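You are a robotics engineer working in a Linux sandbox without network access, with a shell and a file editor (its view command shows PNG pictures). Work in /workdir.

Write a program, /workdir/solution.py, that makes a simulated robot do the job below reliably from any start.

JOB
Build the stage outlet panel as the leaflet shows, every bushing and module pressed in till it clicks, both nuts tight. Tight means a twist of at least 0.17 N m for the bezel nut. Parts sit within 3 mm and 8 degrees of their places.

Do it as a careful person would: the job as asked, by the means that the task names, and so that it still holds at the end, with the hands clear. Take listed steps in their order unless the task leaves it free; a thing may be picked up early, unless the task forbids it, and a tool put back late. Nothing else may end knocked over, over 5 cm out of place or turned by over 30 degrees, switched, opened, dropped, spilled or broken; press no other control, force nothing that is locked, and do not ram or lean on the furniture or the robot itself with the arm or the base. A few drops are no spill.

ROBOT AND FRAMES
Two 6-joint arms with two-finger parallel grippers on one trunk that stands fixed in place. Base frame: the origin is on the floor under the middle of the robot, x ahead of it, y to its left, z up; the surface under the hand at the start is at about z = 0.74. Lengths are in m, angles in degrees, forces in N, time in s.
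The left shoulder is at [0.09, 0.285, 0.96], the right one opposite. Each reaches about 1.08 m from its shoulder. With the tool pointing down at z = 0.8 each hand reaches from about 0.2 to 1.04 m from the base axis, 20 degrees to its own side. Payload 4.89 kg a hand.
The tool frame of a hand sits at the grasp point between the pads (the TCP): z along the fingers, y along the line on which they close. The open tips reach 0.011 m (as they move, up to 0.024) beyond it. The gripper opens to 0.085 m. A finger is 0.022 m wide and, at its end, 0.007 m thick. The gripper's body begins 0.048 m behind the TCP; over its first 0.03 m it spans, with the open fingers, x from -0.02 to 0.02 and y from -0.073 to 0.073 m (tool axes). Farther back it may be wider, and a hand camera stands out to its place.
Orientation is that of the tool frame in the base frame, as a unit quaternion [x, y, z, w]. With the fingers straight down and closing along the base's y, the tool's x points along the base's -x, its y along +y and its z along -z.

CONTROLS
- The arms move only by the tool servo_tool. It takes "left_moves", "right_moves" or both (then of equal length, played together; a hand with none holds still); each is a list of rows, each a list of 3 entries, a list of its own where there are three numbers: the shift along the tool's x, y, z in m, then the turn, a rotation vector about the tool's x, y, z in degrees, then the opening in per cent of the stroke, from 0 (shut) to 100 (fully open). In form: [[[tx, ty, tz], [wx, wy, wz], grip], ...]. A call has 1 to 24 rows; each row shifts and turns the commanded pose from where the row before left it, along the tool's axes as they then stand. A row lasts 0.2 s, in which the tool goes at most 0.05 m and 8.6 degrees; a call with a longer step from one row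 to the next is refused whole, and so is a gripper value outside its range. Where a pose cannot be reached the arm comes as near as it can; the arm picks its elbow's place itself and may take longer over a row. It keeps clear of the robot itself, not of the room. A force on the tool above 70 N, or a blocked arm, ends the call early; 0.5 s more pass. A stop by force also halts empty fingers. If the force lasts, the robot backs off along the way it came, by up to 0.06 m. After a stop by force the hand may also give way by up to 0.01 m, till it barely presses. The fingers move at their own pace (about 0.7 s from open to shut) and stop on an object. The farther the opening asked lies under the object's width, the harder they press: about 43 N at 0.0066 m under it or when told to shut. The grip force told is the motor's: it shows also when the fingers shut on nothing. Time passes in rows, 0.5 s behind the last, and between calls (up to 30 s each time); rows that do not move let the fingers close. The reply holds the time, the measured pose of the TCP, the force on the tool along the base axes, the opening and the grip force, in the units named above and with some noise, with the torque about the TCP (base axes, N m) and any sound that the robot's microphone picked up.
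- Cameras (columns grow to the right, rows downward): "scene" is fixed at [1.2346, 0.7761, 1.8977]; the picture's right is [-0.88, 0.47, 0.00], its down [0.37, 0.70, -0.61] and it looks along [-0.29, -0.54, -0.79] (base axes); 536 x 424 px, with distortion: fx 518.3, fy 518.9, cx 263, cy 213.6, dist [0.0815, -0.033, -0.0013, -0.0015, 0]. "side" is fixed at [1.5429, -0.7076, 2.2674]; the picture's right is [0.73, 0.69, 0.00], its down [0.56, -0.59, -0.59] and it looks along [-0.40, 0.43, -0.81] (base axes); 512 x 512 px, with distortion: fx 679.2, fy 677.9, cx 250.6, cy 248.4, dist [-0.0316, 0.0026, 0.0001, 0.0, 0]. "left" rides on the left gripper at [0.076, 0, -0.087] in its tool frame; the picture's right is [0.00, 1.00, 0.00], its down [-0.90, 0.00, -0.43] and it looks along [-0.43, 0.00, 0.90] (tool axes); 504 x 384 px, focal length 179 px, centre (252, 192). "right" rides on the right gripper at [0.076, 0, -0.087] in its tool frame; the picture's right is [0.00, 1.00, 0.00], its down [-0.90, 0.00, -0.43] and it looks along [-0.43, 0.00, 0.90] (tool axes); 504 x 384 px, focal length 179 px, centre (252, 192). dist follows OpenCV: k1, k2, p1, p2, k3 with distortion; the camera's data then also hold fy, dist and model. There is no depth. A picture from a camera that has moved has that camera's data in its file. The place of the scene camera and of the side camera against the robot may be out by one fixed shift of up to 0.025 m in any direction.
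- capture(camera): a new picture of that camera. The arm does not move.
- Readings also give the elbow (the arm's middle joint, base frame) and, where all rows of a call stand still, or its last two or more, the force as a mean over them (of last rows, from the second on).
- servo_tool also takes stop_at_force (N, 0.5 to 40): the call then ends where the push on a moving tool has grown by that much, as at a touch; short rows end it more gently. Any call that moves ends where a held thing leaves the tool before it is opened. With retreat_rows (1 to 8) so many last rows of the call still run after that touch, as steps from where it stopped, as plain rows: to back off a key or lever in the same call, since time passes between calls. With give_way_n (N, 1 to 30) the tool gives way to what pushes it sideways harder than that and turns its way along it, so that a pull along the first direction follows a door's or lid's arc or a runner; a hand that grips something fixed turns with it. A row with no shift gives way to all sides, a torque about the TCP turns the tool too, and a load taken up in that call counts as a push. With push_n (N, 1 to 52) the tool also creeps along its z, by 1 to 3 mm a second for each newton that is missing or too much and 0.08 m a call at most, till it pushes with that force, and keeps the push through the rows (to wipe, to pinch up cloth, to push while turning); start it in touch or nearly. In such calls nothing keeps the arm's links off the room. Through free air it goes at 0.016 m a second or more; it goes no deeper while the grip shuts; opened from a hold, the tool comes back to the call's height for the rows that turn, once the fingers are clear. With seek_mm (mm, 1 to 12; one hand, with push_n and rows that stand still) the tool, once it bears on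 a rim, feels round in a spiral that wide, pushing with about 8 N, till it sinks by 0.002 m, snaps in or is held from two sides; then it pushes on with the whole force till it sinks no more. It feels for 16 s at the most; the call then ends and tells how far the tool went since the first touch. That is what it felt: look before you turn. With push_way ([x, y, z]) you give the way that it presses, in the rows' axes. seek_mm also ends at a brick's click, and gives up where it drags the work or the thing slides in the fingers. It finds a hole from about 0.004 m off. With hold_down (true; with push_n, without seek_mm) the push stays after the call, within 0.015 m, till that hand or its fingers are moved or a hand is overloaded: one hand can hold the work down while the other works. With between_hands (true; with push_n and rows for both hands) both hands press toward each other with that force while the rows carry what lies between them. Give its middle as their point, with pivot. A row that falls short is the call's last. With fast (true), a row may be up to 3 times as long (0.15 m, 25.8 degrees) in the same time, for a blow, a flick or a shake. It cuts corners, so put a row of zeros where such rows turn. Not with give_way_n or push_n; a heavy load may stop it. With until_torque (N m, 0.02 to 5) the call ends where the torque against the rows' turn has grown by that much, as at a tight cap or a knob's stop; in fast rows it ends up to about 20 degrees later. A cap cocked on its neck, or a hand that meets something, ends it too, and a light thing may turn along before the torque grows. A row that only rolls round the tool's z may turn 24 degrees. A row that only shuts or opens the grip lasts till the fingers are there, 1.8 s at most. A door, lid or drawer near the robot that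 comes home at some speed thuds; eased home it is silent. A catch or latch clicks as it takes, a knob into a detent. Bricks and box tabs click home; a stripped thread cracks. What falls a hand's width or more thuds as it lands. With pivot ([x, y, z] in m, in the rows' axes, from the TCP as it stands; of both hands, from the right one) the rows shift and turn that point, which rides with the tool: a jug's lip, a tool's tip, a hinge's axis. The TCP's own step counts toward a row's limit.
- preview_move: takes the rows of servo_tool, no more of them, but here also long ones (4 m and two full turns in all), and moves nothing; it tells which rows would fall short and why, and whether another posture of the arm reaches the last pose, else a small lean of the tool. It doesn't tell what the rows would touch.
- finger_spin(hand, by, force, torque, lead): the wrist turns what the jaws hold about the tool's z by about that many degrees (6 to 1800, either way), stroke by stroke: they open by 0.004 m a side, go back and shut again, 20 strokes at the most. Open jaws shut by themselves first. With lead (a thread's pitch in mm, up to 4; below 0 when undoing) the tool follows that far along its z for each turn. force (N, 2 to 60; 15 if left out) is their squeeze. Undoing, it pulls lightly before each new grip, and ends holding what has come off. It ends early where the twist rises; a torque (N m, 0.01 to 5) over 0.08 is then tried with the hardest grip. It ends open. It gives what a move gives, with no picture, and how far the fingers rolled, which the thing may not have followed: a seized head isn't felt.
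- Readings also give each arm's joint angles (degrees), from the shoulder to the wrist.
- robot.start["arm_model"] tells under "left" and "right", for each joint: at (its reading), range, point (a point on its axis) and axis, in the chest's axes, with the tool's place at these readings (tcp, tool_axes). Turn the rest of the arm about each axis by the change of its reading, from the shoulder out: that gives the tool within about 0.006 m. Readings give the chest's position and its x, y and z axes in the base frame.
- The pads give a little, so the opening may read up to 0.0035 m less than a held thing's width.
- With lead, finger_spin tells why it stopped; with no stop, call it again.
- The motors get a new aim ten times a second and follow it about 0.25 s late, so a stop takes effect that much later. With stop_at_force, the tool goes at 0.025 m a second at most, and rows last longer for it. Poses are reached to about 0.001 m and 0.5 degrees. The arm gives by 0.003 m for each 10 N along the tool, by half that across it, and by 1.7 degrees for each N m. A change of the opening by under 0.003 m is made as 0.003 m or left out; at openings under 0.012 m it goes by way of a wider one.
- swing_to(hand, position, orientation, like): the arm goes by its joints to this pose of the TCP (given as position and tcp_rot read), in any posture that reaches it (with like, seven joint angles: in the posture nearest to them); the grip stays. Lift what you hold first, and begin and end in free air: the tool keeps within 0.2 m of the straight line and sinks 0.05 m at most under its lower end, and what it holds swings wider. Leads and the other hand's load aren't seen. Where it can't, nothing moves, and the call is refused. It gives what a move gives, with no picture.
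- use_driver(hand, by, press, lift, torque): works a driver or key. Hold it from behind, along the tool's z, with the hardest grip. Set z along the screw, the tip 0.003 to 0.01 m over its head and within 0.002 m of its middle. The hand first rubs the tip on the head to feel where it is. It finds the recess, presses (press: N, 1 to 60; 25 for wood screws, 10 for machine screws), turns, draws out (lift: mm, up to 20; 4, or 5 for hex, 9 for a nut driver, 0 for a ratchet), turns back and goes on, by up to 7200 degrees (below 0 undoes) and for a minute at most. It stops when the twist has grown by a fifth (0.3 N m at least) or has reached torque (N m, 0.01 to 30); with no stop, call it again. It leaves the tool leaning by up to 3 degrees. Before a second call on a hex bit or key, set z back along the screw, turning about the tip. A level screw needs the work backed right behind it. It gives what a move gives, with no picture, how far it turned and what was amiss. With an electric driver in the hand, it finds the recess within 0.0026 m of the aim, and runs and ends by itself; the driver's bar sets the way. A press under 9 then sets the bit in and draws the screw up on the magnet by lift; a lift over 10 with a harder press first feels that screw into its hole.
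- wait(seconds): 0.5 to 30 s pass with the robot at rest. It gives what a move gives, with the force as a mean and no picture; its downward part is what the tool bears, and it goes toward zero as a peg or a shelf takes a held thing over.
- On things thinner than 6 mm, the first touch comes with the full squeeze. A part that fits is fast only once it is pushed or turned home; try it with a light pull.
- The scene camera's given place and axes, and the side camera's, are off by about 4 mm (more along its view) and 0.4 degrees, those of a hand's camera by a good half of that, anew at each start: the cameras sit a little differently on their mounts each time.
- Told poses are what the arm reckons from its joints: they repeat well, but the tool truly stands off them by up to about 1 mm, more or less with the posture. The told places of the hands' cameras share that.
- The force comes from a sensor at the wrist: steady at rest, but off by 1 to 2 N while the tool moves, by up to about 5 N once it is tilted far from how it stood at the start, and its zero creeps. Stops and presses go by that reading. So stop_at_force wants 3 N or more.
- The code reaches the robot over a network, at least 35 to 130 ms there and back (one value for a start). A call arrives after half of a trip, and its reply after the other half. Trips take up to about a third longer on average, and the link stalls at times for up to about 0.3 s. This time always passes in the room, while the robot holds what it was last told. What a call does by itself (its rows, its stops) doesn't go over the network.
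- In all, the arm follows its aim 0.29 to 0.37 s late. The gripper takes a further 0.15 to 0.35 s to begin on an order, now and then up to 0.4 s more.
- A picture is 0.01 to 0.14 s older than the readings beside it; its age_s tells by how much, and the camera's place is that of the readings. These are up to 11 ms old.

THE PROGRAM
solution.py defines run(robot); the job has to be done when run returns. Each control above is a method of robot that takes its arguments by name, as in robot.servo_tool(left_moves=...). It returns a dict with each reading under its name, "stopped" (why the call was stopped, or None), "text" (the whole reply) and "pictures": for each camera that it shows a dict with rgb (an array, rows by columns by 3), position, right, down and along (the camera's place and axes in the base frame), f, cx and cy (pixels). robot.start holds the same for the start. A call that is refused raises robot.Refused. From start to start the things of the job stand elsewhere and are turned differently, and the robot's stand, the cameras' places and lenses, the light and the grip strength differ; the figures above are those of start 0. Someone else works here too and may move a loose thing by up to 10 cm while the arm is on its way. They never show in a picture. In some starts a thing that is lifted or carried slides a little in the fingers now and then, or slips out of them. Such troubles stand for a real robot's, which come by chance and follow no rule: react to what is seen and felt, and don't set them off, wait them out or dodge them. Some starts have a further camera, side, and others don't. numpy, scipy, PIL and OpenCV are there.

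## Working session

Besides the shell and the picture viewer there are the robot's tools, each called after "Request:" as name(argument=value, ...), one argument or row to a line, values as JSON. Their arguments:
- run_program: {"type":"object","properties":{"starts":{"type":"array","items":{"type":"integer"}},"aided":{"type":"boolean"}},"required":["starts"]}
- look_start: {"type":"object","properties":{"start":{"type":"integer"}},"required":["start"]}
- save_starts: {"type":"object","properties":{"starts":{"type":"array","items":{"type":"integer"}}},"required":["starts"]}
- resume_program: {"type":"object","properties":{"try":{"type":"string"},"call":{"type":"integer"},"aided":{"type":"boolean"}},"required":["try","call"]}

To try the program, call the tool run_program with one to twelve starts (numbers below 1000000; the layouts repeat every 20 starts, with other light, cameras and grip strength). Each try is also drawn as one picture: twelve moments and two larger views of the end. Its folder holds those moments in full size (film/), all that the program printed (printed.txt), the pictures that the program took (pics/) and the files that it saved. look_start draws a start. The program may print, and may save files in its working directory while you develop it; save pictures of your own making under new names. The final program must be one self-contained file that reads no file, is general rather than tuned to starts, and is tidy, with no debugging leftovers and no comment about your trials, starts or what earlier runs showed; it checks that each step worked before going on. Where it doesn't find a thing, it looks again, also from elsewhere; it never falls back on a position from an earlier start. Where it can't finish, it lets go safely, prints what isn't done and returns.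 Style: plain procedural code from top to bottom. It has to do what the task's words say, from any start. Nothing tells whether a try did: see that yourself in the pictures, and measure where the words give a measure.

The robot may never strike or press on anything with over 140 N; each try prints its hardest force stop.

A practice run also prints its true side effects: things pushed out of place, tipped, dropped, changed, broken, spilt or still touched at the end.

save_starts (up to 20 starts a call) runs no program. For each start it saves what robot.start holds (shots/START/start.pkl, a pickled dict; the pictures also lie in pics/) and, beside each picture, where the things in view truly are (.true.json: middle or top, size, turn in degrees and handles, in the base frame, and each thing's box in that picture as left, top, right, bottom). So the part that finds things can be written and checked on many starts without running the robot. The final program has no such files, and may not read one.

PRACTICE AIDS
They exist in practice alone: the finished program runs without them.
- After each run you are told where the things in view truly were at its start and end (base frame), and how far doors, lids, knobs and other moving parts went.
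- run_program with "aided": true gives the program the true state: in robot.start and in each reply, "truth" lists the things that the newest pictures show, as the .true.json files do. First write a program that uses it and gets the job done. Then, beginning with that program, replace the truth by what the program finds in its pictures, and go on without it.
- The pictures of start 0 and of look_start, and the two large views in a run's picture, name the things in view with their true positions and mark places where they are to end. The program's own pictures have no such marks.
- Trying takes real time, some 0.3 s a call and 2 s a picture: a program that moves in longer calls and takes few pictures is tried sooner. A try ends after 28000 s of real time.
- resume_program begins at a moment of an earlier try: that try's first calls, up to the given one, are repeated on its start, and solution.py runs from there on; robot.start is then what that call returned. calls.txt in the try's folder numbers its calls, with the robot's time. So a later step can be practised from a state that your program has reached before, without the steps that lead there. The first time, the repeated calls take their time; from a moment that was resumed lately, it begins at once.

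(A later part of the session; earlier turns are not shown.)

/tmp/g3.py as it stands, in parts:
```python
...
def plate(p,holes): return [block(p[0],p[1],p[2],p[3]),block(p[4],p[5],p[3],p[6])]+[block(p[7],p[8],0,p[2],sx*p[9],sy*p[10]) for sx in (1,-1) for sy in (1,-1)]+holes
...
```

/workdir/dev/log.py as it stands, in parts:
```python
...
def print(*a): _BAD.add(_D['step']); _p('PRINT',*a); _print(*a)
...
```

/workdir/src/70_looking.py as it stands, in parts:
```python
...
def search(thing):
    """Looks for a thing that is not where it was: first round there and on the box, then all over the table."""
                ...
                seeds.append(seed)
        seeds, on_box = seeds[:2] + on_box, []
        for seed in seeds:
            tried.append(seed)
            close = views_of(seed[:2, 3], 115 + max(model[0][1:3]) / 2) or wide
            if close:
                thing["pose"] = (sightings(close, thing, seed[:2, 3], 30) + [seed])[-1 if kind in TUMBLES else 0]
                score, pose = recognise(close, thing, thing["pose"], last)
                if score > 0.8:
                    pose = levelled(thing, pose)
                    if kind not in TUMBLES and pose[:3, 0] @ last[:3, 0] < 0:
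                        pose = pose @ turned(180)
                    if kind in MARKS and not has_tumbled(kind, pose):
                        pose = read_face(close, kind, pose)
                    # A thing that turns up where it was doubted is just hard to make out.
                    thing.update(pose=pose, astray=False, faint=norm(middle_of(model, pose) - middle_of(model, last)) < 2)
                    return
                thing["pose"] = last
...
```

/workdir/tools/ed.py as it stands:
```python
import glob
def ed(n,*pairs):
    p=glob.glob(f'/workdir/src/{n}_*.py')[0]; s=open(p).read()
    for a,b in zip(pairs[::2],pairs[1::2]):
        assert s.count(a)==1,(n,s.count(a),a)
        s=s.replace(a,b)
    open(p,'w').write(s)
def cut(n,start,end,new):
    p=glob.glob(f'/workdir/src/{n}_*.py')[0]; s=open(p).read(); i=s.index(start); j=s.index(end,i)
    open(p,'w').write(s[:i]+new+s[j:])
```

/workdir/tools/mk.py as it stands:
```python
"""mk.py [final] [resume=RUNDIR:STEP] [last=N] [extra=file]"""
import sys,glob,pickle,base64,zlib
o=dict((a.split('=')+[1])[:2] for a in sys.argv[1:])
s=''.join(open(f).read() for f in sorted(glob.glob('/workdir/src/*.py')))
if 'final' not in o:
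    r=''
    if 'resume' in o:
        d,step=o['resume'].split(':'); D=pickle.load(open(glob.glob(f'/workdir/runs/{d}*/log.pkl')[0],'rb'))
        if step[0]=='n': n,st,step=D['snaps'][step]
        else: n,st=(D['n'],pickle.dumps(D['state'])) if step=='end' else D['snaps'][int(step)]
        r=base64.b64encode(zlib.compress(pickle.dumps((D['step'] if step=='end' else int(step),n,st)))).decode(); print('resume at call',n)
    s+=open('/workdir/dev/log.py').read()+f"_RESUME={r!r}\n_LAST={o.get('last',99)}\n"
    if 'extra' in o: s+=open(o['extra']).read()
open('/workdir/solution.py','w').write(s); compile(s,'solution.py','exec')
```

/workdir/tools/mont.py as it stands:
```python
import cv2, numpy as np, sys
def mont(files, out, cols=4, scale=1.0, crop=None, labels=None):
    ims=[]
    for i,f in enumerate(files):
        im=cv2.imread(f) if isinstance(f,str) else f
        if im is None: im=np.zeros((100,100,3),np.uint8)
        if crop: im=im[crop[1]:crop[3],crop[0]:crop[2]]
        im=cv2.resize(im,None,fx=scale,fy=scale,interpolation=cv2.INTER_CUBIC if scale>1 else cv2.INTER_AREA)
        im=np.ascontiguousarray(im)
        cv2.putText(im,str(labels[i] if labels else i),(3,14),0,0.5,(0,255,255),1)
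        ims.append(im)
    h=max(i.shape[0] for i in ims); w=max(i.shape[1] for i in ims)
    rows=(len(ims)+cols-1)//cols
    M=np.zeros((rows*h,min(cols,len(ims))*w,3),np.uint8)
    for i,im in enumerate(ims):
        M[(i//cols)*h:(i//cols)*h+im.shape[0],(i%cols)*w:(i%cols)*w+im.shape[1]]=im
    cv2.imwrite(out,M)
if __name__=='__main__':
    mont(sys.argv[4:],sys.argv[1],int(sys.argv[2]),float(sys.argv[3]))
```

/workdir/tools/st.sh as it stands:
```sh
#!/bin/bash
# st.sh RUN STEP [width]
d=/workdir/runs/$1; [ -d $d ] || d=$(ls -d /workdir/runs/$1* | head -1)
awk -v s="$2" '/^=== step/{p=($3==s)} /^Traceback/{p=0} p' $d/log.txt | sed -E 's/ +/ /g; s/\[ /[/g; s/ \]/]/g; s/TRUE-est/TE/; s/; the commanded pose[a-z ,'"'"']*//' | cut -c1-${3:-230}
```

```bash
cd /workdir && cat tools/off.py tools/fails.py; for a in "029_start40 11" "029_start41 9" "029_start42 11"; do bash tools/st.sh $a 230 | grep -E "RECOG|SEARCH|DROP" | head -5; echo; done
```

```text
import os; os.environ['OMP_NUM_THREADS']=os.environ['OPENBLAS_NUM_THREADS']='1'
import sys,glob,json,pickle,itertools,time; sys.path.insert(0,'/workdir/tools')
for f in sorted(glob.glob('/workdir/src/*.py')): exec(compile(open(f).read(),f,'exec'))
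from mont import mont
np.set_printoptions(precision=2,suppress=True,linewidth=170,legacy='1.25')
NAMES={'cable bushing':'bushing','barrier strip':'strip','power faceplate':'power plate','audio faceplate':'audio plate','data faceplate':'data plate','panel bezel':'bezel','bezel nut':'nut'}
def true_things(truth):
    out=[]
    for t in truth or []:
        k=NAMES.get(t['name'],t['name']); c=np.array(t['centre'])*1000
        out.append((k,frame((c[0],c[1],t['foot_top_z'][0]*1000),t['yaw']-(0 if k=='strip' else 90))))
    return out
def survey_views(run,s):
    state.clear(); state.update(mount={h:np.eye(4) for h in SIDE},things=[],table=740.0); state['table colour']={}
    raw=pickle.load(open(f'/workdir/runs/{run:03d}_start{s}/views.pkl','rb'))
    vs=[make_view(r['hand'],r['rgb'],r['told'],r['f'],(252,192),r['tool'],r['opening']) for r in raw]
    tt={}
    for r in raw:
        for k,p in true_things(r['truth']): tt[(k,*p[:2,3])]=(k,p)
    return vs,list(tt.values())
def draw(view,model,pose,size=400,pad=8,others=()):
    p,t=visible_edges(view,model,pose,others,2.0); px=project(view,apply(pose,p))
    if len(px)==0: return np.zeros((size,size,3),np.uint8)
    c=(px.min(0)+px.max(0))/2; k=size/((px.max(0)-px.min(0)).max()+2*pad)
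    M=np.array([[k,0,size/2-k*c[0]],[0,k,size/2-k*c[1]]])
    im=cv2.warpAffine(view['rgb'][:,:,::-1],M,(size,size),flags=cv2.INTER_CUBIC)
    for q in (px-c)*k+size/2: cv2.circle(im,(int(round(q[0])),int(round(q[1]))),1,(255,0,255),-1)
    return im
_LOGS={}
def LOG(run):
    if run not in _LOGS:
        d=glob.glob(f'/workdir/runs/{run}*/log.pkl'); d=[x for x in d if x.split('/')[-2]==run] or d; D=pickle.load(open(d[0],'rb')); D['dir']=d[0][:-8]; _LOGS[run]=D
    D=_LOGS[run]; state.clear(); state.update(pickle.loads(pickle.dumps(D['state'])),costs={}); return D
def VIEW(run,n):
    D=LOG(run); r=[v for v in D['views'] if v['n']==n][0]
    k=[v['n'] for v in D['views']].index(n)
    fs=[f for f in sorted(glob.glob(D['dir']+'/pics/*.png'),key=lambda f:int(f.split('/')[-1].split('_')[0]))][-len(D['views']):]
    rgb=cv2.imread(fs[k])[:,:,::-1].copy() if len(fs)==len(D['views']) else cv2.imdecode(pickle.load(open(D['dir']+'/img.pkl','rb'))[n],1)
    v=make_view(r['hand'],rgb,r['told'],r['f'],(252,192),r['tool'],r['opening'])
    v['n']=n; v['things']=r['things']; v['truth']=r['truth']; v['held']=r['held']; state['things']=[dict(t) for t in r['things']]
    state['held']=r['held'] and [t for t in state['things'] if (t['pose']==r['held']['pose']).all()][0]
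    return v
def crop(view,point,half=40,size=400,gain=1.0):
    c=project(view,np.array([point]))[0]; k=size/(2*half)
    im=cv2.warpAffine(view['rgb'][:,:,::-1],np.array([[k,0,size/2-k*c[0]],[0,k,size/2-k*c[1]]]),(size,size),flags=cv2.INTER_CUBIC)
    return np.clip(im*gain,0,255).astype('u1')
def shape_fit(make,p0,items,iters=6,cal=False,sp=(5,5,0.01,0,0,5),prior=0.3):
    """items: [views,T]"""
    p=np.array(p0,float); items=[[v,T] for v,T in items]
    for it in range(iters):
        A=[];B=[];Q=[]
        for item in items:
            if cal:
                state['mount'][item[0][0]['hand']]=np.eye(4); MODELS['box']=make(p)
                if it in (0,2,4): item[1]=calibrate(item[0][0]['hand'],item[0],item[1])
            else: item[1],q=fit(item[0],make(p),item[1],sp); Q.append(q)
        for vs,T in items:
            JJ=[];PP=[];bb=[]
            for v in vs:
                pts,tan=visible_edges(v,make(p),T)
                if len(pts)<8: continue
                found,nor,w=match_edges(v,T,pts,tan,3 if it<3 and not cal else 2)
                res=lambda v,T,P:((project(v,apply(T,P))-found)*nor).sum(1)
                base=res(v,T,pts); m0=make(p)
                def edge_d(pr):
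                    side=abs(prism_distance(pr[:3]+(-999,999)+pr[5:],pts))
                    return np.where(side<1e-6,abs(prism_distance(pr,pts)),9+side)+9*(pr[7]=='plain')
                own=np.argmin([edge_d(pr) for pr in m0],0); J=[]
                for i in range(len(p)):
                    m1=make(p+0.01*np.eye(len(p))[i]); P=pts.copy()
                    for j,(a,b) in enumerate(zip(m0,m1)):
                        s=own==j
                        P[s,0]=(P[s,0]-a[5])*b[1]/a[1]+b[5];P[s,1]=(P[s,1]-a[6])*b[2]/a[2]+b[6]
                        P[s,2]=(P[s,2]-a[3])*((b[4]-b[3])/(a[4]-a[3]) if a[4]>a[3] else 1)+b[3]
                    J.append((res(v,T,P)-base)/0.01)
                Jp=[(res(v,T@twist(0.01*np.eye(6)[i]),pts)-base)/0.01 for i in ((0,1,2,5) if cal else [i for i in range(6) if sp[i]>0.1])]
                if cal: Jp+=[(res({**v,'pose':v['pose']@twist(0.01*np.eye(6)[i])},T,pts)-base)/0.01 for i in range(6)]
                ww=np.sqrt(w/(1+(base/(1.0 if it<3 else 0.6))**2))[:,None]
                JJ.append(np.array(J).T*ww);PP.append(np.array(Jp).T*ww);bb.append(base*ww[:,0])
            J=np.vstack(JJ);Jp=np.vstack(PP);b=np.concatenate(bb); pi=np.linalg.pinv(Jp,1e-4)
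            A.append(J-Jp@(pi@J));B.append(b-Jp@(pi@b))
        A=np.vstack(A);B=np.concatenate(B)
        p-=np.linalg.solve(A.T@A+np.eye(len(p))*prior,A.T@B)
    print(p,'q',np.round(Q,2)); return p,items
"""fails.py RUN:STEP[:k] ... : the close views nearest the truth in a step, with the present recognition"""
exec(open('/workdir/tools/off.py').read())
INV={v:k for k,v in NAMES.items()}; rows=[]
def case(a):
    run,step,*kk=a.split(':'); D=LOG(run); step=int(step); n0=D['snaps'][step][0]; n1=D['snaps'][step+1][0] if step+1 in D['snaps'] else 1e9
    R=[r for r in D['recog'] if r[0] and n0<r[0][0]<n1]; C=[]
    if kk and int(kk[0])>40: R=[r for r in D['recog'] if r[0][0]==int(kk[0])]
    elif kk: R=[R[int(kk[0])]]
    for r in R[:8]:
        raw=[v for v in D['views'] if v['n']==r[0][0]][0]; t=raw['things'][r[1]]; k=t['kind']; m=MODELS[k]
        ts=[x for x in raw['truth'] or [] if x['name']==INV.get(k,k) and all(norm(middle_of(m,o['pose'])-np.array(x['centre'])*1000)>6 for o in raw['things'] if o is not t and o['kind']==k)]
        C.append((norm(np.array(ts[0]['centre'][:2])*1000-r[2][:2,3]) if ts else 99,len(C),r,ts[:1]))
    C=[c for c in C if c[0]<25][:1] or C
    d,_,r,ts=min(C); vs=[VIEW(run,n) for n in r[0]]; t=state['things'][r[1]]
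    return vs,t,r,ts
if __name__=='__main__':
  for a in sys.argv[1:]:
    vs,t,r,ts=case(a); m=MODELS[t['kind']]; sv=[singled_out(v,t) for v in vs]; t0=time.time()
    seed=r[2] if t['kind'] in TUMBLES else (sightings(sv,t,r[2][:2,3],30)+[r[2]])[0]
    sc,T=recognise(sv,t,seed,t["pose"])
    print(a,r[0],'seed',r[2][:3,3].round(),round(yaw_of(r[2])),'true',[(x['centre'],x['yaw'],x['tilt']) for x in ts],'got',middle_of(m,T).round(),round(tilt_of(T)),f'{sc:.2f} was {r[4]:.2f} like {likeness(sv,t["kind"],T):.2f} {time.time()-t0:.0f}s')
    rows.append(np.hstack([draw(v,m,T,200,pad=25) for v in (vs*3)[:3]]))
  if len(rows)%2: rows.append(rows[0]*0)
  cv2.imwrite('/workdir/v/a.png',np.vstack([np.hstack(rows[i:i+2]) for i in range(0,len(rows),2)]))
DROP audio module [829.3 -13.7 807.3] y0.1 t0.7
SEARCH audio module from [829.3 -13.7 807.3] y0.1 t0.7 at n464
RECOG audio module [474, 476, 479] seed [829.5 -34.8 755.4] y0.2 t0.0 -> [830.3 -13. 779.4] y-160.0 t3.4 score 0.77 (3.3s) TE [-0.4 -0.5 -0.] yaw 5.0 tilt 0
RECOG audio module [482, 484, 487] seed [829.2 35.2 755.4] y0.2 t0.0 -> [827.2 17.4 830.] y90.0 t129.5 score 0.33 (2.9s) TE [1.4 -18.6 -23.4] yaw 5.0 tilt 0
RECOG audio module [490, 492, 494] seed [899.5 -34.5 755.4] y0.2 t0.0 -> [921.8 5.1 784.2] y-137.1 t58.0 score 0.00 (2.7s) TE [-10.5 -9.5 1.9] yaw -1.0 tilt 0

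DROP audio module [900.9 -14. 795.4] y0.2 t0.2
SEARCH audio module from [900.9 -14. 795.4] y0.2 t0.2 at n391
RECOG audio module [401, 403, 405] seed [901.9 -34.2 756.2] y0.3 t0.0 -> [908.6 -11.9 781.] y-160.1 t13.7 score 0.75 (2.8s) TE [-3.8 -1. -1.2] yaw 3.0 tilt 0
RECOG audio module [408, 410, 412] seed [901.6 35.8 756.2] y0.3 t0.0 -> [866.2 72. 806.4] y-103.2 t63.1 score 0.42 (2.8s) TE [37.2 -71.4 -17.9] yaw 3.0 tilt 0
RECOG audio module [415, 418, 420] seed [831.9 -34.6 756.2] y0.3 t0.0 -> [824.6 -23.4 828.7] y90.0 t124.0 score 0.50 (3.7s) TE [76.4 23.2 -23.4] yaw 3.0 tilt 0

DROP audio module [831.5 -15.8 802.6] y-0.4 t0.2
SEARCH audio module from [831.5 -15.8 802.6] y-0.4 t0.2 at n413
RECOG audio module [424, 426, 428] seed [735.5 154.2 740.4] y0.0 t0.0 -> [767.5 192.3 747.6] y12.0 t143.6 score 0.00 (2.2s) TE [69.3 182.2 21.8] yaw -25.0 tilt 0
RECOG audio module [431, 433, 436] seed [829.8 -35.6 757.2] y0.1 t0.0 -> [827.3 -15.5 794.6] y-0.0 t21.8 score 0.79 (3.1s) TE [0.6 0.6 -0.1] yaw -3.0 tilt 22
RECOG audio module [439, 441, 444] seed [829.7 34.4 757.2] y0.1 t0.0 -> [875.6 53.7 831.] y-0.0 t126.5 score 0.42 (3.2s) TE [39.8 -39.8 -26.1] yaw 4.0 tilt 0
```

```bash
cd /workdir && python3 - <<'E'
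import glob,re,collections
R=collections.defaultdict(lambda:([],[]))
for f in sorted(glob.glob('runs/02[2-9]*/log.txt')):
    for l in open(f):
        if l.startswith('RECOG'):
            k=re.match(r'RECOG ([a-z ]+) \[',l)[1]; s=float(re.search(r'score (\S+)',l)[1]); te=re.search(r'TRUE-est \[([^\]]*)\]',l)
            e=sum(float(x)**2 for x in te[1].split())**.5 if te else -1
            if 0.55<s<=0.8: R[k][0 if 0<=e<8 else 1].append(s)
for k,(a,b) in R.items(): print(k,'true',sorted(a),'false',sorted(b)[-14:])
E
```

```text
bezel true [] false [0.56, 0.56, 0.69, 0.71]
power module true [0.56, 0.56, 0.56, 0.56, 0.59] false [0.59]
nut true [] false [0.72, 0.72, 0.72, 0.73, 0.73, 0.73, 0.76, 0.76, 0.76, 0.76, 0.76, 0.77, 0.77, 0.8]
audio module true [0.75, 0.77, 0.79] false [0.6]
power plate true [] false [0.56, 0.57, 0.59, 0.6, 0.62]
data plate true [0.56, 0.57, 0.58, 0.58, 0.58, 0.59, 0.73, 0.74, 0.75, 0.76] false [0.56, 0.58, 0.59, 0.69, 0.78]
strip true [0.76] false [0.58, 0.61]
```

```bash
cd /workdir && python3 - <<'E'
exec(open('tools/ed.py').read())
ed(70,'''                if score > 0.8:
''','''                # An audio module hardly stands out from its plate.
                if score > (0.7 if kind == "audio module" else 0.8):
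''')
E
(echo "_KINDS=['audio module','data module','power module']"; cat dev/x5.py) > dev/x6.py; python3 tools/mk.py last=16 extra=dev/x6.py
```

```text
(no output)
```

Request:
run_program(
  starts=[40,41,42,43],
  aided=true,
)

```text
start 40: the program ran to its end; ended at 1479 s after 717 calls; force stops 0; side effects: none; picture: runs/030_start40/film.png
truly, at the start (base frame, m): barrier strip middle [0.935, -0.275, 0.765], turned 90.0 degrees; barrier strip middle [0.895, -0.275, 0.765], turned 90.0 degrees; power faceplate middle [0.875, 0.294, 0.751], turned 86.0 degrees; audio faceplate middle [0.927, 0.426, 0.751], turned 122.0 degrees; data faceplate middle [0.934, 0.185, 0.751], turned 76.0 degrees; panel bezel middle [0.762, -0.283, 0.745], turned 85.0 degrees; cable bushing middle [0.682, 0.051, 0.749], turned 59.0 degrees; cable bushing middle [0.72, -0.024, 0.749], turned 120.0 degrees; cable bushing middle [0.743, 0.094, 0.749], turned 113.0 degrees; power module middle [0.732, 0.158, 0.756], turned 92.0 degrees; power module middle [0.675, 0.185, 0.756], turned 90.0 degrees; audio module middle [0.803, 0.184, 0.756], turned 108.0 degrees; audio module middle [0.769, 0.239, 0.756], turned 93.0 degrees; audio module middle [0.668, 0.261, 0.756], turned 60.0 degrees; audio module middle [0.756, 0.315, 0.756], turned 83.0 degrees; data module middle [0.819, 0.398, 0.756], turned 106.0 degrees
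truly, at the end (base frame, m): barrier strip middle [0.865, -0.031, 0.775], turned 0.0 degrees; barrier strip middle [0.866, 0.031, 0.775], turned 0.0 degrees; power faceplate middle [0.865, -0.061, 0.801], turned 90.0 degrees; audio faceplate middle [0.866, 0.0, 0.801], turned 90.0 degrees; data faceplate middle [0.865, 0.062, 0.801], turned 90.0 degrees; panel bezel middle [0.762, -0.283, 0.745], turned 85.0 degrees; cable bushing middle [0.865, 0.0, 0.757], turned -31.0 degrees; cable bushing middle [0.865, -0.062, 0.757], turned -150.0 degrees; cable bushing middle [0.865, 0.062, 0.757], turned 22.0 degrees; power module middle [0.901, -0.061, 0.795], turned 89.0 degrees; power module middle [0.829, -0.061, 0.795], turned 90.0 degrees; audio module middle [0.902, -0.014, 0.795], turned 90.0 degrees; audio module middle [0.902, 0.015, 0.795], turned 89.0 degrees; audio module middle [0.83, 0.014, 0.795], turned 89.0 degrees; audio module middle [0.83, -0.015, 0.795], turned 90.0 degrees; data module middle [0.901, 0.062, 0.795], turned 90.0 degrees

start 41: the program ran to its end; ended at 2085 s after 1116 calls; force stops 0; side effects: none; picture: runs/030_start41/film.png
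truly, at the start (base frame, m): barrier strip middle [0.935, -0.275, 0.765], turned 90.0 degrees; barrier strip middle [0.895, -0.275, 0.765], turned 90.0 degrees; power faceplate middle [1.003, 0.29, 0.751], turned 73.0 degrees; audio faceplate middle [0.872, 0.422, 0.751], turned 88.0 degrees; data faceplate middle [0.906, 0.192, 0.751], turned 89.0 degrees; panel bezel middle [0.745, -0.349, 0.745], turned 95.0 degrees; cable bushing middle [0.858, -0.181, 0.749], turned 104.0 degrees; cable bushing middle [0.732, -0.088, 0.749], turned 65.0 degrees; cable bushing middle [0.707, 0.063, 0.749], turned 62.0 degrees; power module middle [0.769, 0.127, 0.756], turned 90.0 degrees; power module middle [0.759, 0.194, 0.756], turned 83.0 degrees; audio module middle [0.815, 0.297, 0.756], turned 120.0 degrees; audio module middle [0.756, 0.303, 0.756], turned 77.0 degrees; audio module middle [0.702, 0.259, 0.756], turned 76.0 degrees; audio module middle [0.747, 0.245, 0.756], turned 97.0 degrees; data module middle [0.642, 0.287, 0.756], turned 59.0 degrees
truly, at the end (base frame, m): barrier strip middle [0.866, -0.031, 0.775], turned 0.0 degrees; barrier strip middle [0.865, 0.031, 0.776], turned 0.0 degrees; power faceplate middle [0.866, -0.061, 0.801], turned 90.0 degrees; audio faceplate middle [0.865, 0.001, 0.801], turned 90.0 degrees; data faceplate middle [0.865, 0.062, 0.801], turned 90.0 degrees; panel bezel middle [0.745, -0.349, 0.745], turned 95.0 degrees; cable bushing middle [0.865, -0.062, 0.757], turned -165.0 degrees; cable bushing middle [0.865, 0.0, 0.757], turned -10.0 degrees; cable bushing middle [0.865, 0.062, 0.757], turned -172.0 degrees; power module middle [0.902, -0.061, 0.795], turned 90.0 degrees; power module middle [0.83, -0.062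, 0.795], turned 90.0 degrees; audio module middle [0.901, 0.016, 0.795], turned 94.0 degrees; audio module middle [0.83, -0.014, 0.795], turned 94.0 degrees; audio module middle [0.829, 0.015, 0.795], turned 90.0 degrees; audio module middle [0.902, -0.013, 0.795], turned 90.0 degrees; data module middle [0.901, 0.062, 0.795], turned 90.0 degrees

start 42: the program ran to its end; ended at 1192 s after 582 calls; force stops 0; side effects: none; picture: runs/030_start42/film.png
truly, at the start (base frame, m): barrier strip middle [0.935, -0.275, 0.765], turned 90.0 degrees; barrier strip middle [0.895, -0.275, 0.765], turned 90.0 degrees; power faceplate middle [0.872, 0.295, 0.751], turned 92.0 degrees; audio faceplate middle [0.989, 0.391, 0.751], turned 97.0 degrees; data faceplate middle [0.925, 0.191, 0.751], turned 71.0 degrees; panel bezel middle [0.768, -0.338, 0.745], turned 91.0 degrees; cable bushing middle [0.857, -0.14, 0.749], turned 118.0 degrees; cable bushing middle [0.712, -0.089, 0.749], turned 76.0 degrees; cable bushing middle [0.753, 0.035, 0.749], turned 65.0 degrees; power module middle [0.736, 0.19, 0.756], turned 85.0 degrees; power module middle [0.652, 0.201, 0.756], turned 115.0 degrees; audio module middle [0.799, 0.17, 0.756], turned 117.0 degrees; audio module middle [0.827, 0.373, 0.756], turned 65.0 degrees; audio module middle [0.76, 0.251, 0.756], turned 76.0 degrees; audio module middle [0.663, 0.315, 0.756], turned 105.0 degrees; data module middle [0.816, 0.421, 0.756], turned 85.0 degrees
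truly, at the end (base frame, m): barrier strip middle [0.864, -0.031, 0.776], turned 0.0 degrees; barrier strip middle [0.866, 0.031, 0.776], turned 0.0 degrees; power faceplate middle [0.865, -0.062, 0.801], turned 90.0 degrees; audio faceplate middle [0.865, -0.001, 0.801], turned 91.0 degrees; data faceplate middle [0.866, 0.061, 0.801], turned 90.0 degrees; panel bezel middle [0.768, -0.338, 0.745], turned 91.0 degrees; cable bushing middle [0.865, 0.0, 0.757], turned 89.0 degrees; cable bushing middle [0.865, -0.062, 0.757], turned -29.0 degrees; cable bushing middle [0.865, 0.062, 0.757], turned -25.0 degrees; power module middle [0.901, -0.061, 0.795], turned 90.0 degrees; power module middle [0.829, -0.062, 0.795], turned 90.0 degrees; audio module middle [0.901, -0.014, 0.795], turned 91.0 degrees; audio module middle [0.829, 0.013, 0.795], turned 94.0 degrees; audio module middle [0.901, 0.015, 0.795], turned 90.0 degrees; audio module middle [0.829, -0.016, 0.795], turned 91.0 degrees; data module middle [0.83, 0.062, 0.795], turned 89.0 degrees

start 43: the program ran to its end; ended at 1059 s after 536 calls; force stops 0; side effects: none; picture: runs/030_start43/film.png
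truly, at the start (base frame, m): barrier strip middle [0.935, -0.275, 0.765], turned 90.0 degrees; barrier strip middle [0.895, -0.275, 0.765], turned 90.0 degrees; power faceplate middle [0.903, 0.296, 0.751], turned 90.0 degrees; audio faceplate middle [0.892, 0.427, 0.751], turned 79.0 degrees; data faceplate middle [0.877, 0.198, 0.751], turned 74.0 degrees; panel bezel middle [0.769, -0.294, 0.745], turned 86.0 degrees; cable bushing middle [0.717, -0.063, 0.749], turned 88.0 degrees; cable bushing middle [0.772, -0.081, 0.749], turned 108.0 degrees; cable bushing middle [0.744, 0.017, 0.749], turned 75.0 degrees; power module middle [0.679, 0.057, 0.756], turned 96.0 degrees; power module middle [0.742, 0.134, 0.756], turned 79.0 degrees; audio module middle [0.759, 0.246, 0.756], turned 99.0 degrees; audio module middle [0.793, 0.296, 0.756], turned 115.0 degrees; audio module middle [0.675, 0.151, 0.756], turned 83.0 degrees; audio module middle [0.633, 0.269, 0.756], turned 63.0 degrees; data module middle [0.772, 0.35, 0.756], turned 55.0 degrees
truly, at the end (base frame, m): barrier strip middle [0.865, -0.031, 0.776], turned 0.0 degrees; barrier strip middle [0.864, 0.031, 0.776], turned 0.0 degrees; power faceplate middle [0.866, -0.062, 0.801], turned 90.0 degrees; audio faceplate middle [0.866, -0.001, 0.801], turned 90.0 degrees; data faceplate middle [0.865, 0.062, 0.801], turned 90.0 degrees; panel bezel middle [0.769, -0.294, 0.745], turned 86.0 degrees; cable bushing middle [0.865, 0.0, 0.757], turned 29.0 degrees; cable bushing middle [0.865, -0.062, 0.757], turned 31.0 degrees; cable bushing middle [0.865, 0.062, 0.757], turned -15.0 degrees; power module middle [0.83, -0.062, 0.795], turned 91.0 degrees; power module middle [0.902, -0.062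, 0.795], turned 90.0 degrees; audio module middle [0.902, -0.015, 0.795], turned 90.0 degrees; audio module middle [0.902, 0.014, 0.795], turned 93.0 degrees; audio module middle [0.83, -0.015, 0.795], turned 89.0 degrees; audio module middle [0.83, 0.014, 0.795], turned 90.0 degrees; data module middle [0.901, 0.062, 0.795], turned 90.0 degrees
```

```bash
cd /workdir; python3 tools/sum.py 030; for d in runs/030*; do echo $d $(grep -cE "snap|click" $d/log.txt); done
```

```text
## 030_start40
9 audio : OUT x11 notthere (901,-15,780 t1 0.85)
10 audio : OUT (901,16,779 t1 0.87)
11 audio : OUT
12 audio : OUT (830,14,779 t1 0.89)
13 data : OUT (900,62,779 t0 1.22)
14 data : OUT (829,63,779 t0 1.19 ERR72 t0)
15 power : OUT (900,-61,779 t1 1.25)
16 power : OUT (829,-61,779 t0 1.23)
## 030_start41
1 bushing : fingers met something  (708,63,740 t0 1.22) fingers met something  (707,63,740 t0 1.23) a part has been moved (685,110,740 t0 1.28)
5 strip : SLID
9 audio : OUT x12 notthere x1 does not go in
10 audio : OUT (901,16,779 t1 0.94)
11 audio : OUT x1 (830,-12,783 t2 0.90 ERR4 t0) SLID
12 audio : OUT (836,17,801 t63 0.90)
13 data : OUT (900,63,780 t0 1.22)
14 data : OUT (829,63,779 t2 1.22 ERR72 t0)
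15 power : OUT (903,-62,781 t0 1.25)
16 power : OUT (829,-61,781 t1 0.92)
## 030_start42
4 strip : SLID SLID
9 audio : OUT (902,-15,780 t1 0.95)
10 audio : OUT (902,14,780 t1 0.92)
11 audio : OUT x1 (830,-15,779 t2 0.95)
12 audio : OUT (830,12,780 t2 0.95) SLID
13 data : SLID OUT (901,61,780 t0 1.21 ERR372 t0)
14 data : OUT (831,61,780 t2 1.21)
15 power : OUT (900,-62,779 t1 1.25)
16 power : OUT x1 (829,-62,780 t1 1.22)
## 030_start43
9 audio : OUT (902,-16,779 t2 0.88)
10 audio : OUT (901,14,779 t1 0.89)
11 audio : OUT (830,-16,779 t1 0.93)
12 audio : OUT (830,14,779 t1 0.90)
13 data : OUT (900,63,779 t1 1.22)
14 data : SLID OUT (829,63,779 t1 1.22 ERR72 t0)
15 power : OUT (902,-62,779 t0 1.25)
16 power : OUT (830,-62,779 t0 1.27)
runs/030_start40 11
runs/030_start41 11
runs/030_start42 11
runs/030_start43 11
```

```bash
cd /workdir && cat src/20_geometry.py src/30_fit.py
```

```text
# ------------------------------------------------------------------ geometry

def frame(xyz, yaw=0.0):
    """Pose matrix of an upright thing."""
    c, s = np.cos(np.radians(yaw)), np.sin(np.radians(yaw))
    return np.array([[c, -s, 0, xyz[0]], [s, c, 0, xyz[1]], [0, 0, 1, xyz[2]], [0, 0, 0, 1.0]])


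def twist(step):
    """Pose matrix of a shift and a rotation vector."""
    pose = np.eye(4)
    pose[:3, :3] = cv2.Rodrigues(np.radians(np.array(step[3:6], float)))[0]
    pose[:3, 3] = step[:3]
    return pose


def turned(yaw):
    return frame((0, 0, 0), yaw)


def raised(pose, by):
    return frame((0, 0, by)) @ pose


def apply(pose, points):
    return np.asarray(points, float) @ pose[:3, :3].T + pose[:3, 3]


def yaw_of(pose):
    return np.degrees(np.arctan2(pose[1, 0], pose[0, 0]))


def tilt_of(pose):
    return np.degrees(np.arccos(np.clip(pose[2, 2], -1, 1)))


def wrap(angle, period=360.0):
    return (angle + period / 2) % period - period / 2


def outline(prism, step):
    """Points round a prism's cross-section, and the tangents there."""
    shape, a, b, _, _, x, y, _ = prism
    if shape == "round":
        t = np.linspace(0, 2 * np.pi, max(8, int(np.pi * a / step)), endpoint=False)
        return np.c_[x + a / 2 * np.cos(t), y + a / 2 * np.sin(t)], np.c_[-np.sin(t), np.cos(t)]
    points, tangents = [], []
    for p, q in zip(corners(prism), np.roll(corners(prism), -1, axis=0)):
        n = max(1, int(norm(q - p) / step))
        points.append(p + (q - p) * (np.arange(n)[:, None] + 0.5) / n)
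        tangents.append(np.tile((q - p) / norm(q - p), (n, 1)))
    return np.vstack(points), np.vstack(tangents)


def corners(prism):
    if prism[0] == "round":
        return outline(prism, prism[1] / 7)[0]
    return np.array([[1, -1], [1, 1], [-1, 1], [-1, -1]]) * prism[1:3] / 2 + prism[5:7]


def skin(model, step):
    """Points over a model's surface, for checking what it would touch."""
    points = []
    for prism in model:
        if prism[7] != "mark":
            ring = outline(prism, step if max(prism[1:3]) < 30 else 2 * step)[0]
            if prism[0] == "block":
                ring = np.vstack([ring, corners(prism)])
            for z in np.linspace(prism[3], prism[4], 2 + min(5, int((prism[4] - prism[3]) / 6))):
                points.append(np.c_[ring, np.full(len(ring), z)])
    return np.vstack(points)


def core(model):
    """Points well within a model's first prism."""
    ring = corners(model[0])
    return np.c_[0.8 * ring, np.full(len(ring), np.mean(model[0][3:5]))]


def middle_of(model, pose):
    return apply(pose, [0, 0, max(prism[4] for prism in model) / 2])


def crossing(prism, starts, ways, grow):
    """Where rays enter and leave a prism, as fractions of their length."""
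    shape, a, b, z0, z1, x, y, _ = prism
    p = starts - [x, y, (z0 + z1) / 2]
    half = np.array([a, b, z1 - z0]) / 2 + grow
    ways = np.where(abs(ways) < 1e-9, 1e-9, ways)
    near, far = (-half * np.sign(ways) - p) / ways, (half * np.sign(ways) - p) / ways
    if shape == "round":
        square = (ways[:, :2] ** 2).sum(1)
        middle = -(p[:, :2] * ways[:, :2]).sum(1) / square
        reach = middle ** 2 - ((p[:, :2] ** 2).sum(1) - half[0] ** 2) / square
        reach = np.sign(reach) * np.sqrt(abs(reach))
        near[:, 0], far[:, 0] = middle - reach, middle + reach
    return np.maximum(near.max(1), 0), np.minimum(far.min(1), 1)


def hidden(model, pose, points, eye, grow=-0.05):
    """Which points a thing hides from the eye."""
    back = inv(pose)
    starts = apply(back, points)
    ways = apply(back, eye) - starts
    holes = [crossing(p, starts, ways, [-grow, -grow, abs(grow) + 0.1]) for p in model if p[7] == "hole"]
    covered = np.zeros(len(points), bool)
    for prism in model:
        if prism[7] in ("solid", "plain"):
            enter, leave = crossing(prism, starts, ways, grow)
            hit = enter < leave
            for opens, closes in holes:
                hit &= ~((opens <= enter) & (closes >= leave))
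            covered |= hit
    return covered


def prism_distance(prism, points):
    shape, a, b, z0, z1, x, y, _ = prism
    p = points - [x, y, (z0 + z1) / 2]
    if shape == "round":
        out = np.c_[np.hypot(p[:, 0], p[:, 1]) - a / 2, abs(p[:, 2]) - (z1 - z0) / 2]
    else:
        out = abs(p) - np.array([a, b, z1 - z0]) / 2
    return norm(np.maximum(out, 0), axis=1) + np.minimum(out.max(1), 0)


def distance(model, pose, points):
    """Signed distance of points from a thing."""
    local = apply(inv(pose), points)
    gap = np.min([prism_distance(p, local) for p in model if p[7] in ("solid", "plain")], axis=0)
    for p in model:
        if p[7] == "hole":
            gap = np.maximum(gap, -prism_distance(p[:3] + (p[3] - 10, p[4] + 10) + p[5:], local))
    return gap


# ------------------------------------------------------------------ fitting models to pictures

def project(view, points):
    p = apply(inv(view["pose"]), points)
    return p[..., :2] / np.maximum(p[..., 2:], 1.0) * view["f"] + view["centre"]


def on_plane(view, pixels, z):
    ways = np.c_[(np.atleast_2d(pixels) - view["centre"]) / view["f"], np.ones(len(np.atleast_2d(pixels)))]
    ways = ways @ view["pose"][:3, :3].T
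    eye = view["pose"][:3, 3]
    return eye + ways * (z - eye[2]) / np.minimum(ways[:, 2:], -0.05)


def sample(image, pixels):
    pixels = np.asarray(pixels, np.float32)
    flat = pixels.reshape(len(pixels), -1, 2)
    found = cv2.remap(image, flat[..., 0], flat[..., 1], cv2.INTER_CUBIC, borderMode=cv2.BORDER_REPLICATE)
    return found.reshape(pixels.shape[:-1] + image.shape[2:])


def in_sight(view, points, others=()):
    """Which points lie in the picture, clear of the gripper and of other things."""
    pixels = project(view, points)
    seen = ((pixels > 5) & (pixels < np.array(view["rgb"].shape[1::-1]) - 6)).all(1)
    for model, pose in list(view["covers"]) + list(others):
        seen &= ~hidden(model, pose, points, view["pose"][:3, 3], 1.0)
    return seen


def visible_edges(view, model, pose, others=(), step=2.0):
    """Points on the model's edges that the camera can see, and their tangents, in the model's frame."""
    eye = apply(inv(pose), view["pose"][:3, 3])
    points, tangents = [], []
    for prism in model:
        shape, a, b, z0, z1, x, y, role = prism
        if role == "plain":
            continue
        ring, along = outline(prism, step if max(a, b) < 50 else 2 * step)
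        for z in {z0, z1}:
            points.append(np.c_[ring, np.full(len(ring), z)])
            tangents.append(np.c_[along, np.zeros(len(ring))])
        if role == "solid":
            if shape == "round":
                bearing = np.arctan2(eye[1] - y, eye[0] - x)
                t = bearing + np.array([-1, 1]) * np.arccos(a / max(a, 2 * np.hypot(eye[0] - x, eye[1] - y)))
                posts = np.c_[np.cos(t), np.sin(t)] * a / 2
            else:
                posts = np.array([[a, b], [a, -b], [-a, b], [-a, -b]]) / 2
            for z in np.arange(z0 + step, z1 - step / 2, step):
                points.append(np.c_[posts + [x, y], np.full(len(posts), z)])
                tangents.append(np.tile([0, 0, 1.0], (len(posts), 1)))
    points, tangents = np.vstack(points), np.vstack(tangents)
    seen = ~hidden(model, np.eye(4), points, eye) & in_sight(view, apply(pose, points), others)
    return points[seen], tangents[seen]


def edge_normals(view, pose, points, tangents):
    pixels = project(view, apply(pose, points))
    along = project(view, apply(pose, points + 0.1 * tangents)) - pixels
    along /= norm(along, axis=1, keepdims=True) + 1e-9
    return pixels, along[:, ::-1] * [1, -1]


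def match_edges(view, pose, points, tangents, reach):
    """The picture's edges next to the model's: their pixels, normals and weights."""
    pixels, normals = edge_normals(view, pose, points, tangents)
    steps = np.arange(-reach - 1, reach + 1.01, 0.5)
    slope = sample(view["slope"][0], pixels[:, None] + steps[:, None] * normals[:, None]) * normals[:, None, :1]
    slope += sample(view["slope"][1], pixels[:, None] + steps[:, None] * normals[:, None]) * normals[:, None, 1:]
    slope = norm(slope, axis=2)
    peaks = (slope[:, 1:-1] >= slope[:, :-2]) & (slope[:, 1:-1] > slope[:, 2:])
    best = np.argmax(peaks * slope[:, 1:-1] * np.exp(-(steps[1:-1] / reach) ** 2 * 1.5), axis=1)
    rows = np.arange(len(points))
    before, peak, after = slope[rows, best], slope[rows, best + 1], slope[rows, best + 2]
    offset = steps[best + 1] + 0.25 * np.clip((after - before) / np.maximum(2 * peak - before - after, 1e-6), -1, 1)
    found = pixels + offset[:, None] * normals
    weights = peaks[rows, best] * peak ** 2 / (peak ** 2 + 10.0 ** 2)
    # Edges that run close together blur into one, so they count for less.
    apart = pixels[None] - pixels[:, None]
    across = abs((apart * normals[:, None]).sum(2))
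    crowded = (norm(apart, axis=2) < 3.2) & (across > 0.7) & (across < 2.6) & (abs(normals @ normals.T) > 0.92)
    return found, normals, weights * np.where(crowded.any(1), 0.25, 1.0)


def solve(misses, weights, spreads, start, scale):
    """Robust least squares on misses(x), with x held near zero by its spreads."""
    x, spreads = np.array(start, float), np.array(spreads, float)
    free = np.flatnonzero(spreads)
    base = misses(x)
    slopes = np.stack([(misses(x + 0.01 * np.eye(len(x))[i]) - base) / 0.01 for i in free], axis=1)
    step = np.zeros(len(free))
    for _ in range(5):
        w = weights / (1 + ((base + slopes @ step) / scale) ** 2)
        normal = slopes.T @ (slopes * w[:, None]) + np.diag(spreads[free] ** -2)
        step = -np.linalg.solve(normal, slopes.T @ (w * base) + x[free] / spreads[free] ** 2)
    x[free] += step
    return x


def fit(views, model, pose, spreads, others=(), axes=None):
    """Refines a pose on the edges in the views. Gives the pose and the share of edges that agree.

    The spreads tell how far it may shift along and turn about the axes, which are level if none are given.
    """
    if axes is None:
        axes = frame(middle_of(model, pose), yaw_of(pose))
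    x, local = np.zeros(6), inv(axes) @ pose
    for reach in (4, 3, 2, 1.5, 1.5):
        now, matches = axes @ twist(x) @ local, []
        for view in views:
            points, tangents = visible_edges(view, model, now, others)
            if len(points) > 8:
                matches.append((view, points) + match_edges(view, now, points, tangents, reach))
        if not matches:
            return pose, 0.0

        def misses(step):
            return np.concatenate([((project(v, apply(axes @ twist(step) @ local, p)) - found) * normals).sum(1)
                                   for v, p, found, normals, _ in matches])

        weights = np.concatenate([m[4] for m in matches])
        x = solve(misses, weights, spreads, x, reach / 3)
    return axes @ twist(x) @ local, float(np.mean((abs(misses(x)) < 0.9) & (weights > 0.08)))
```

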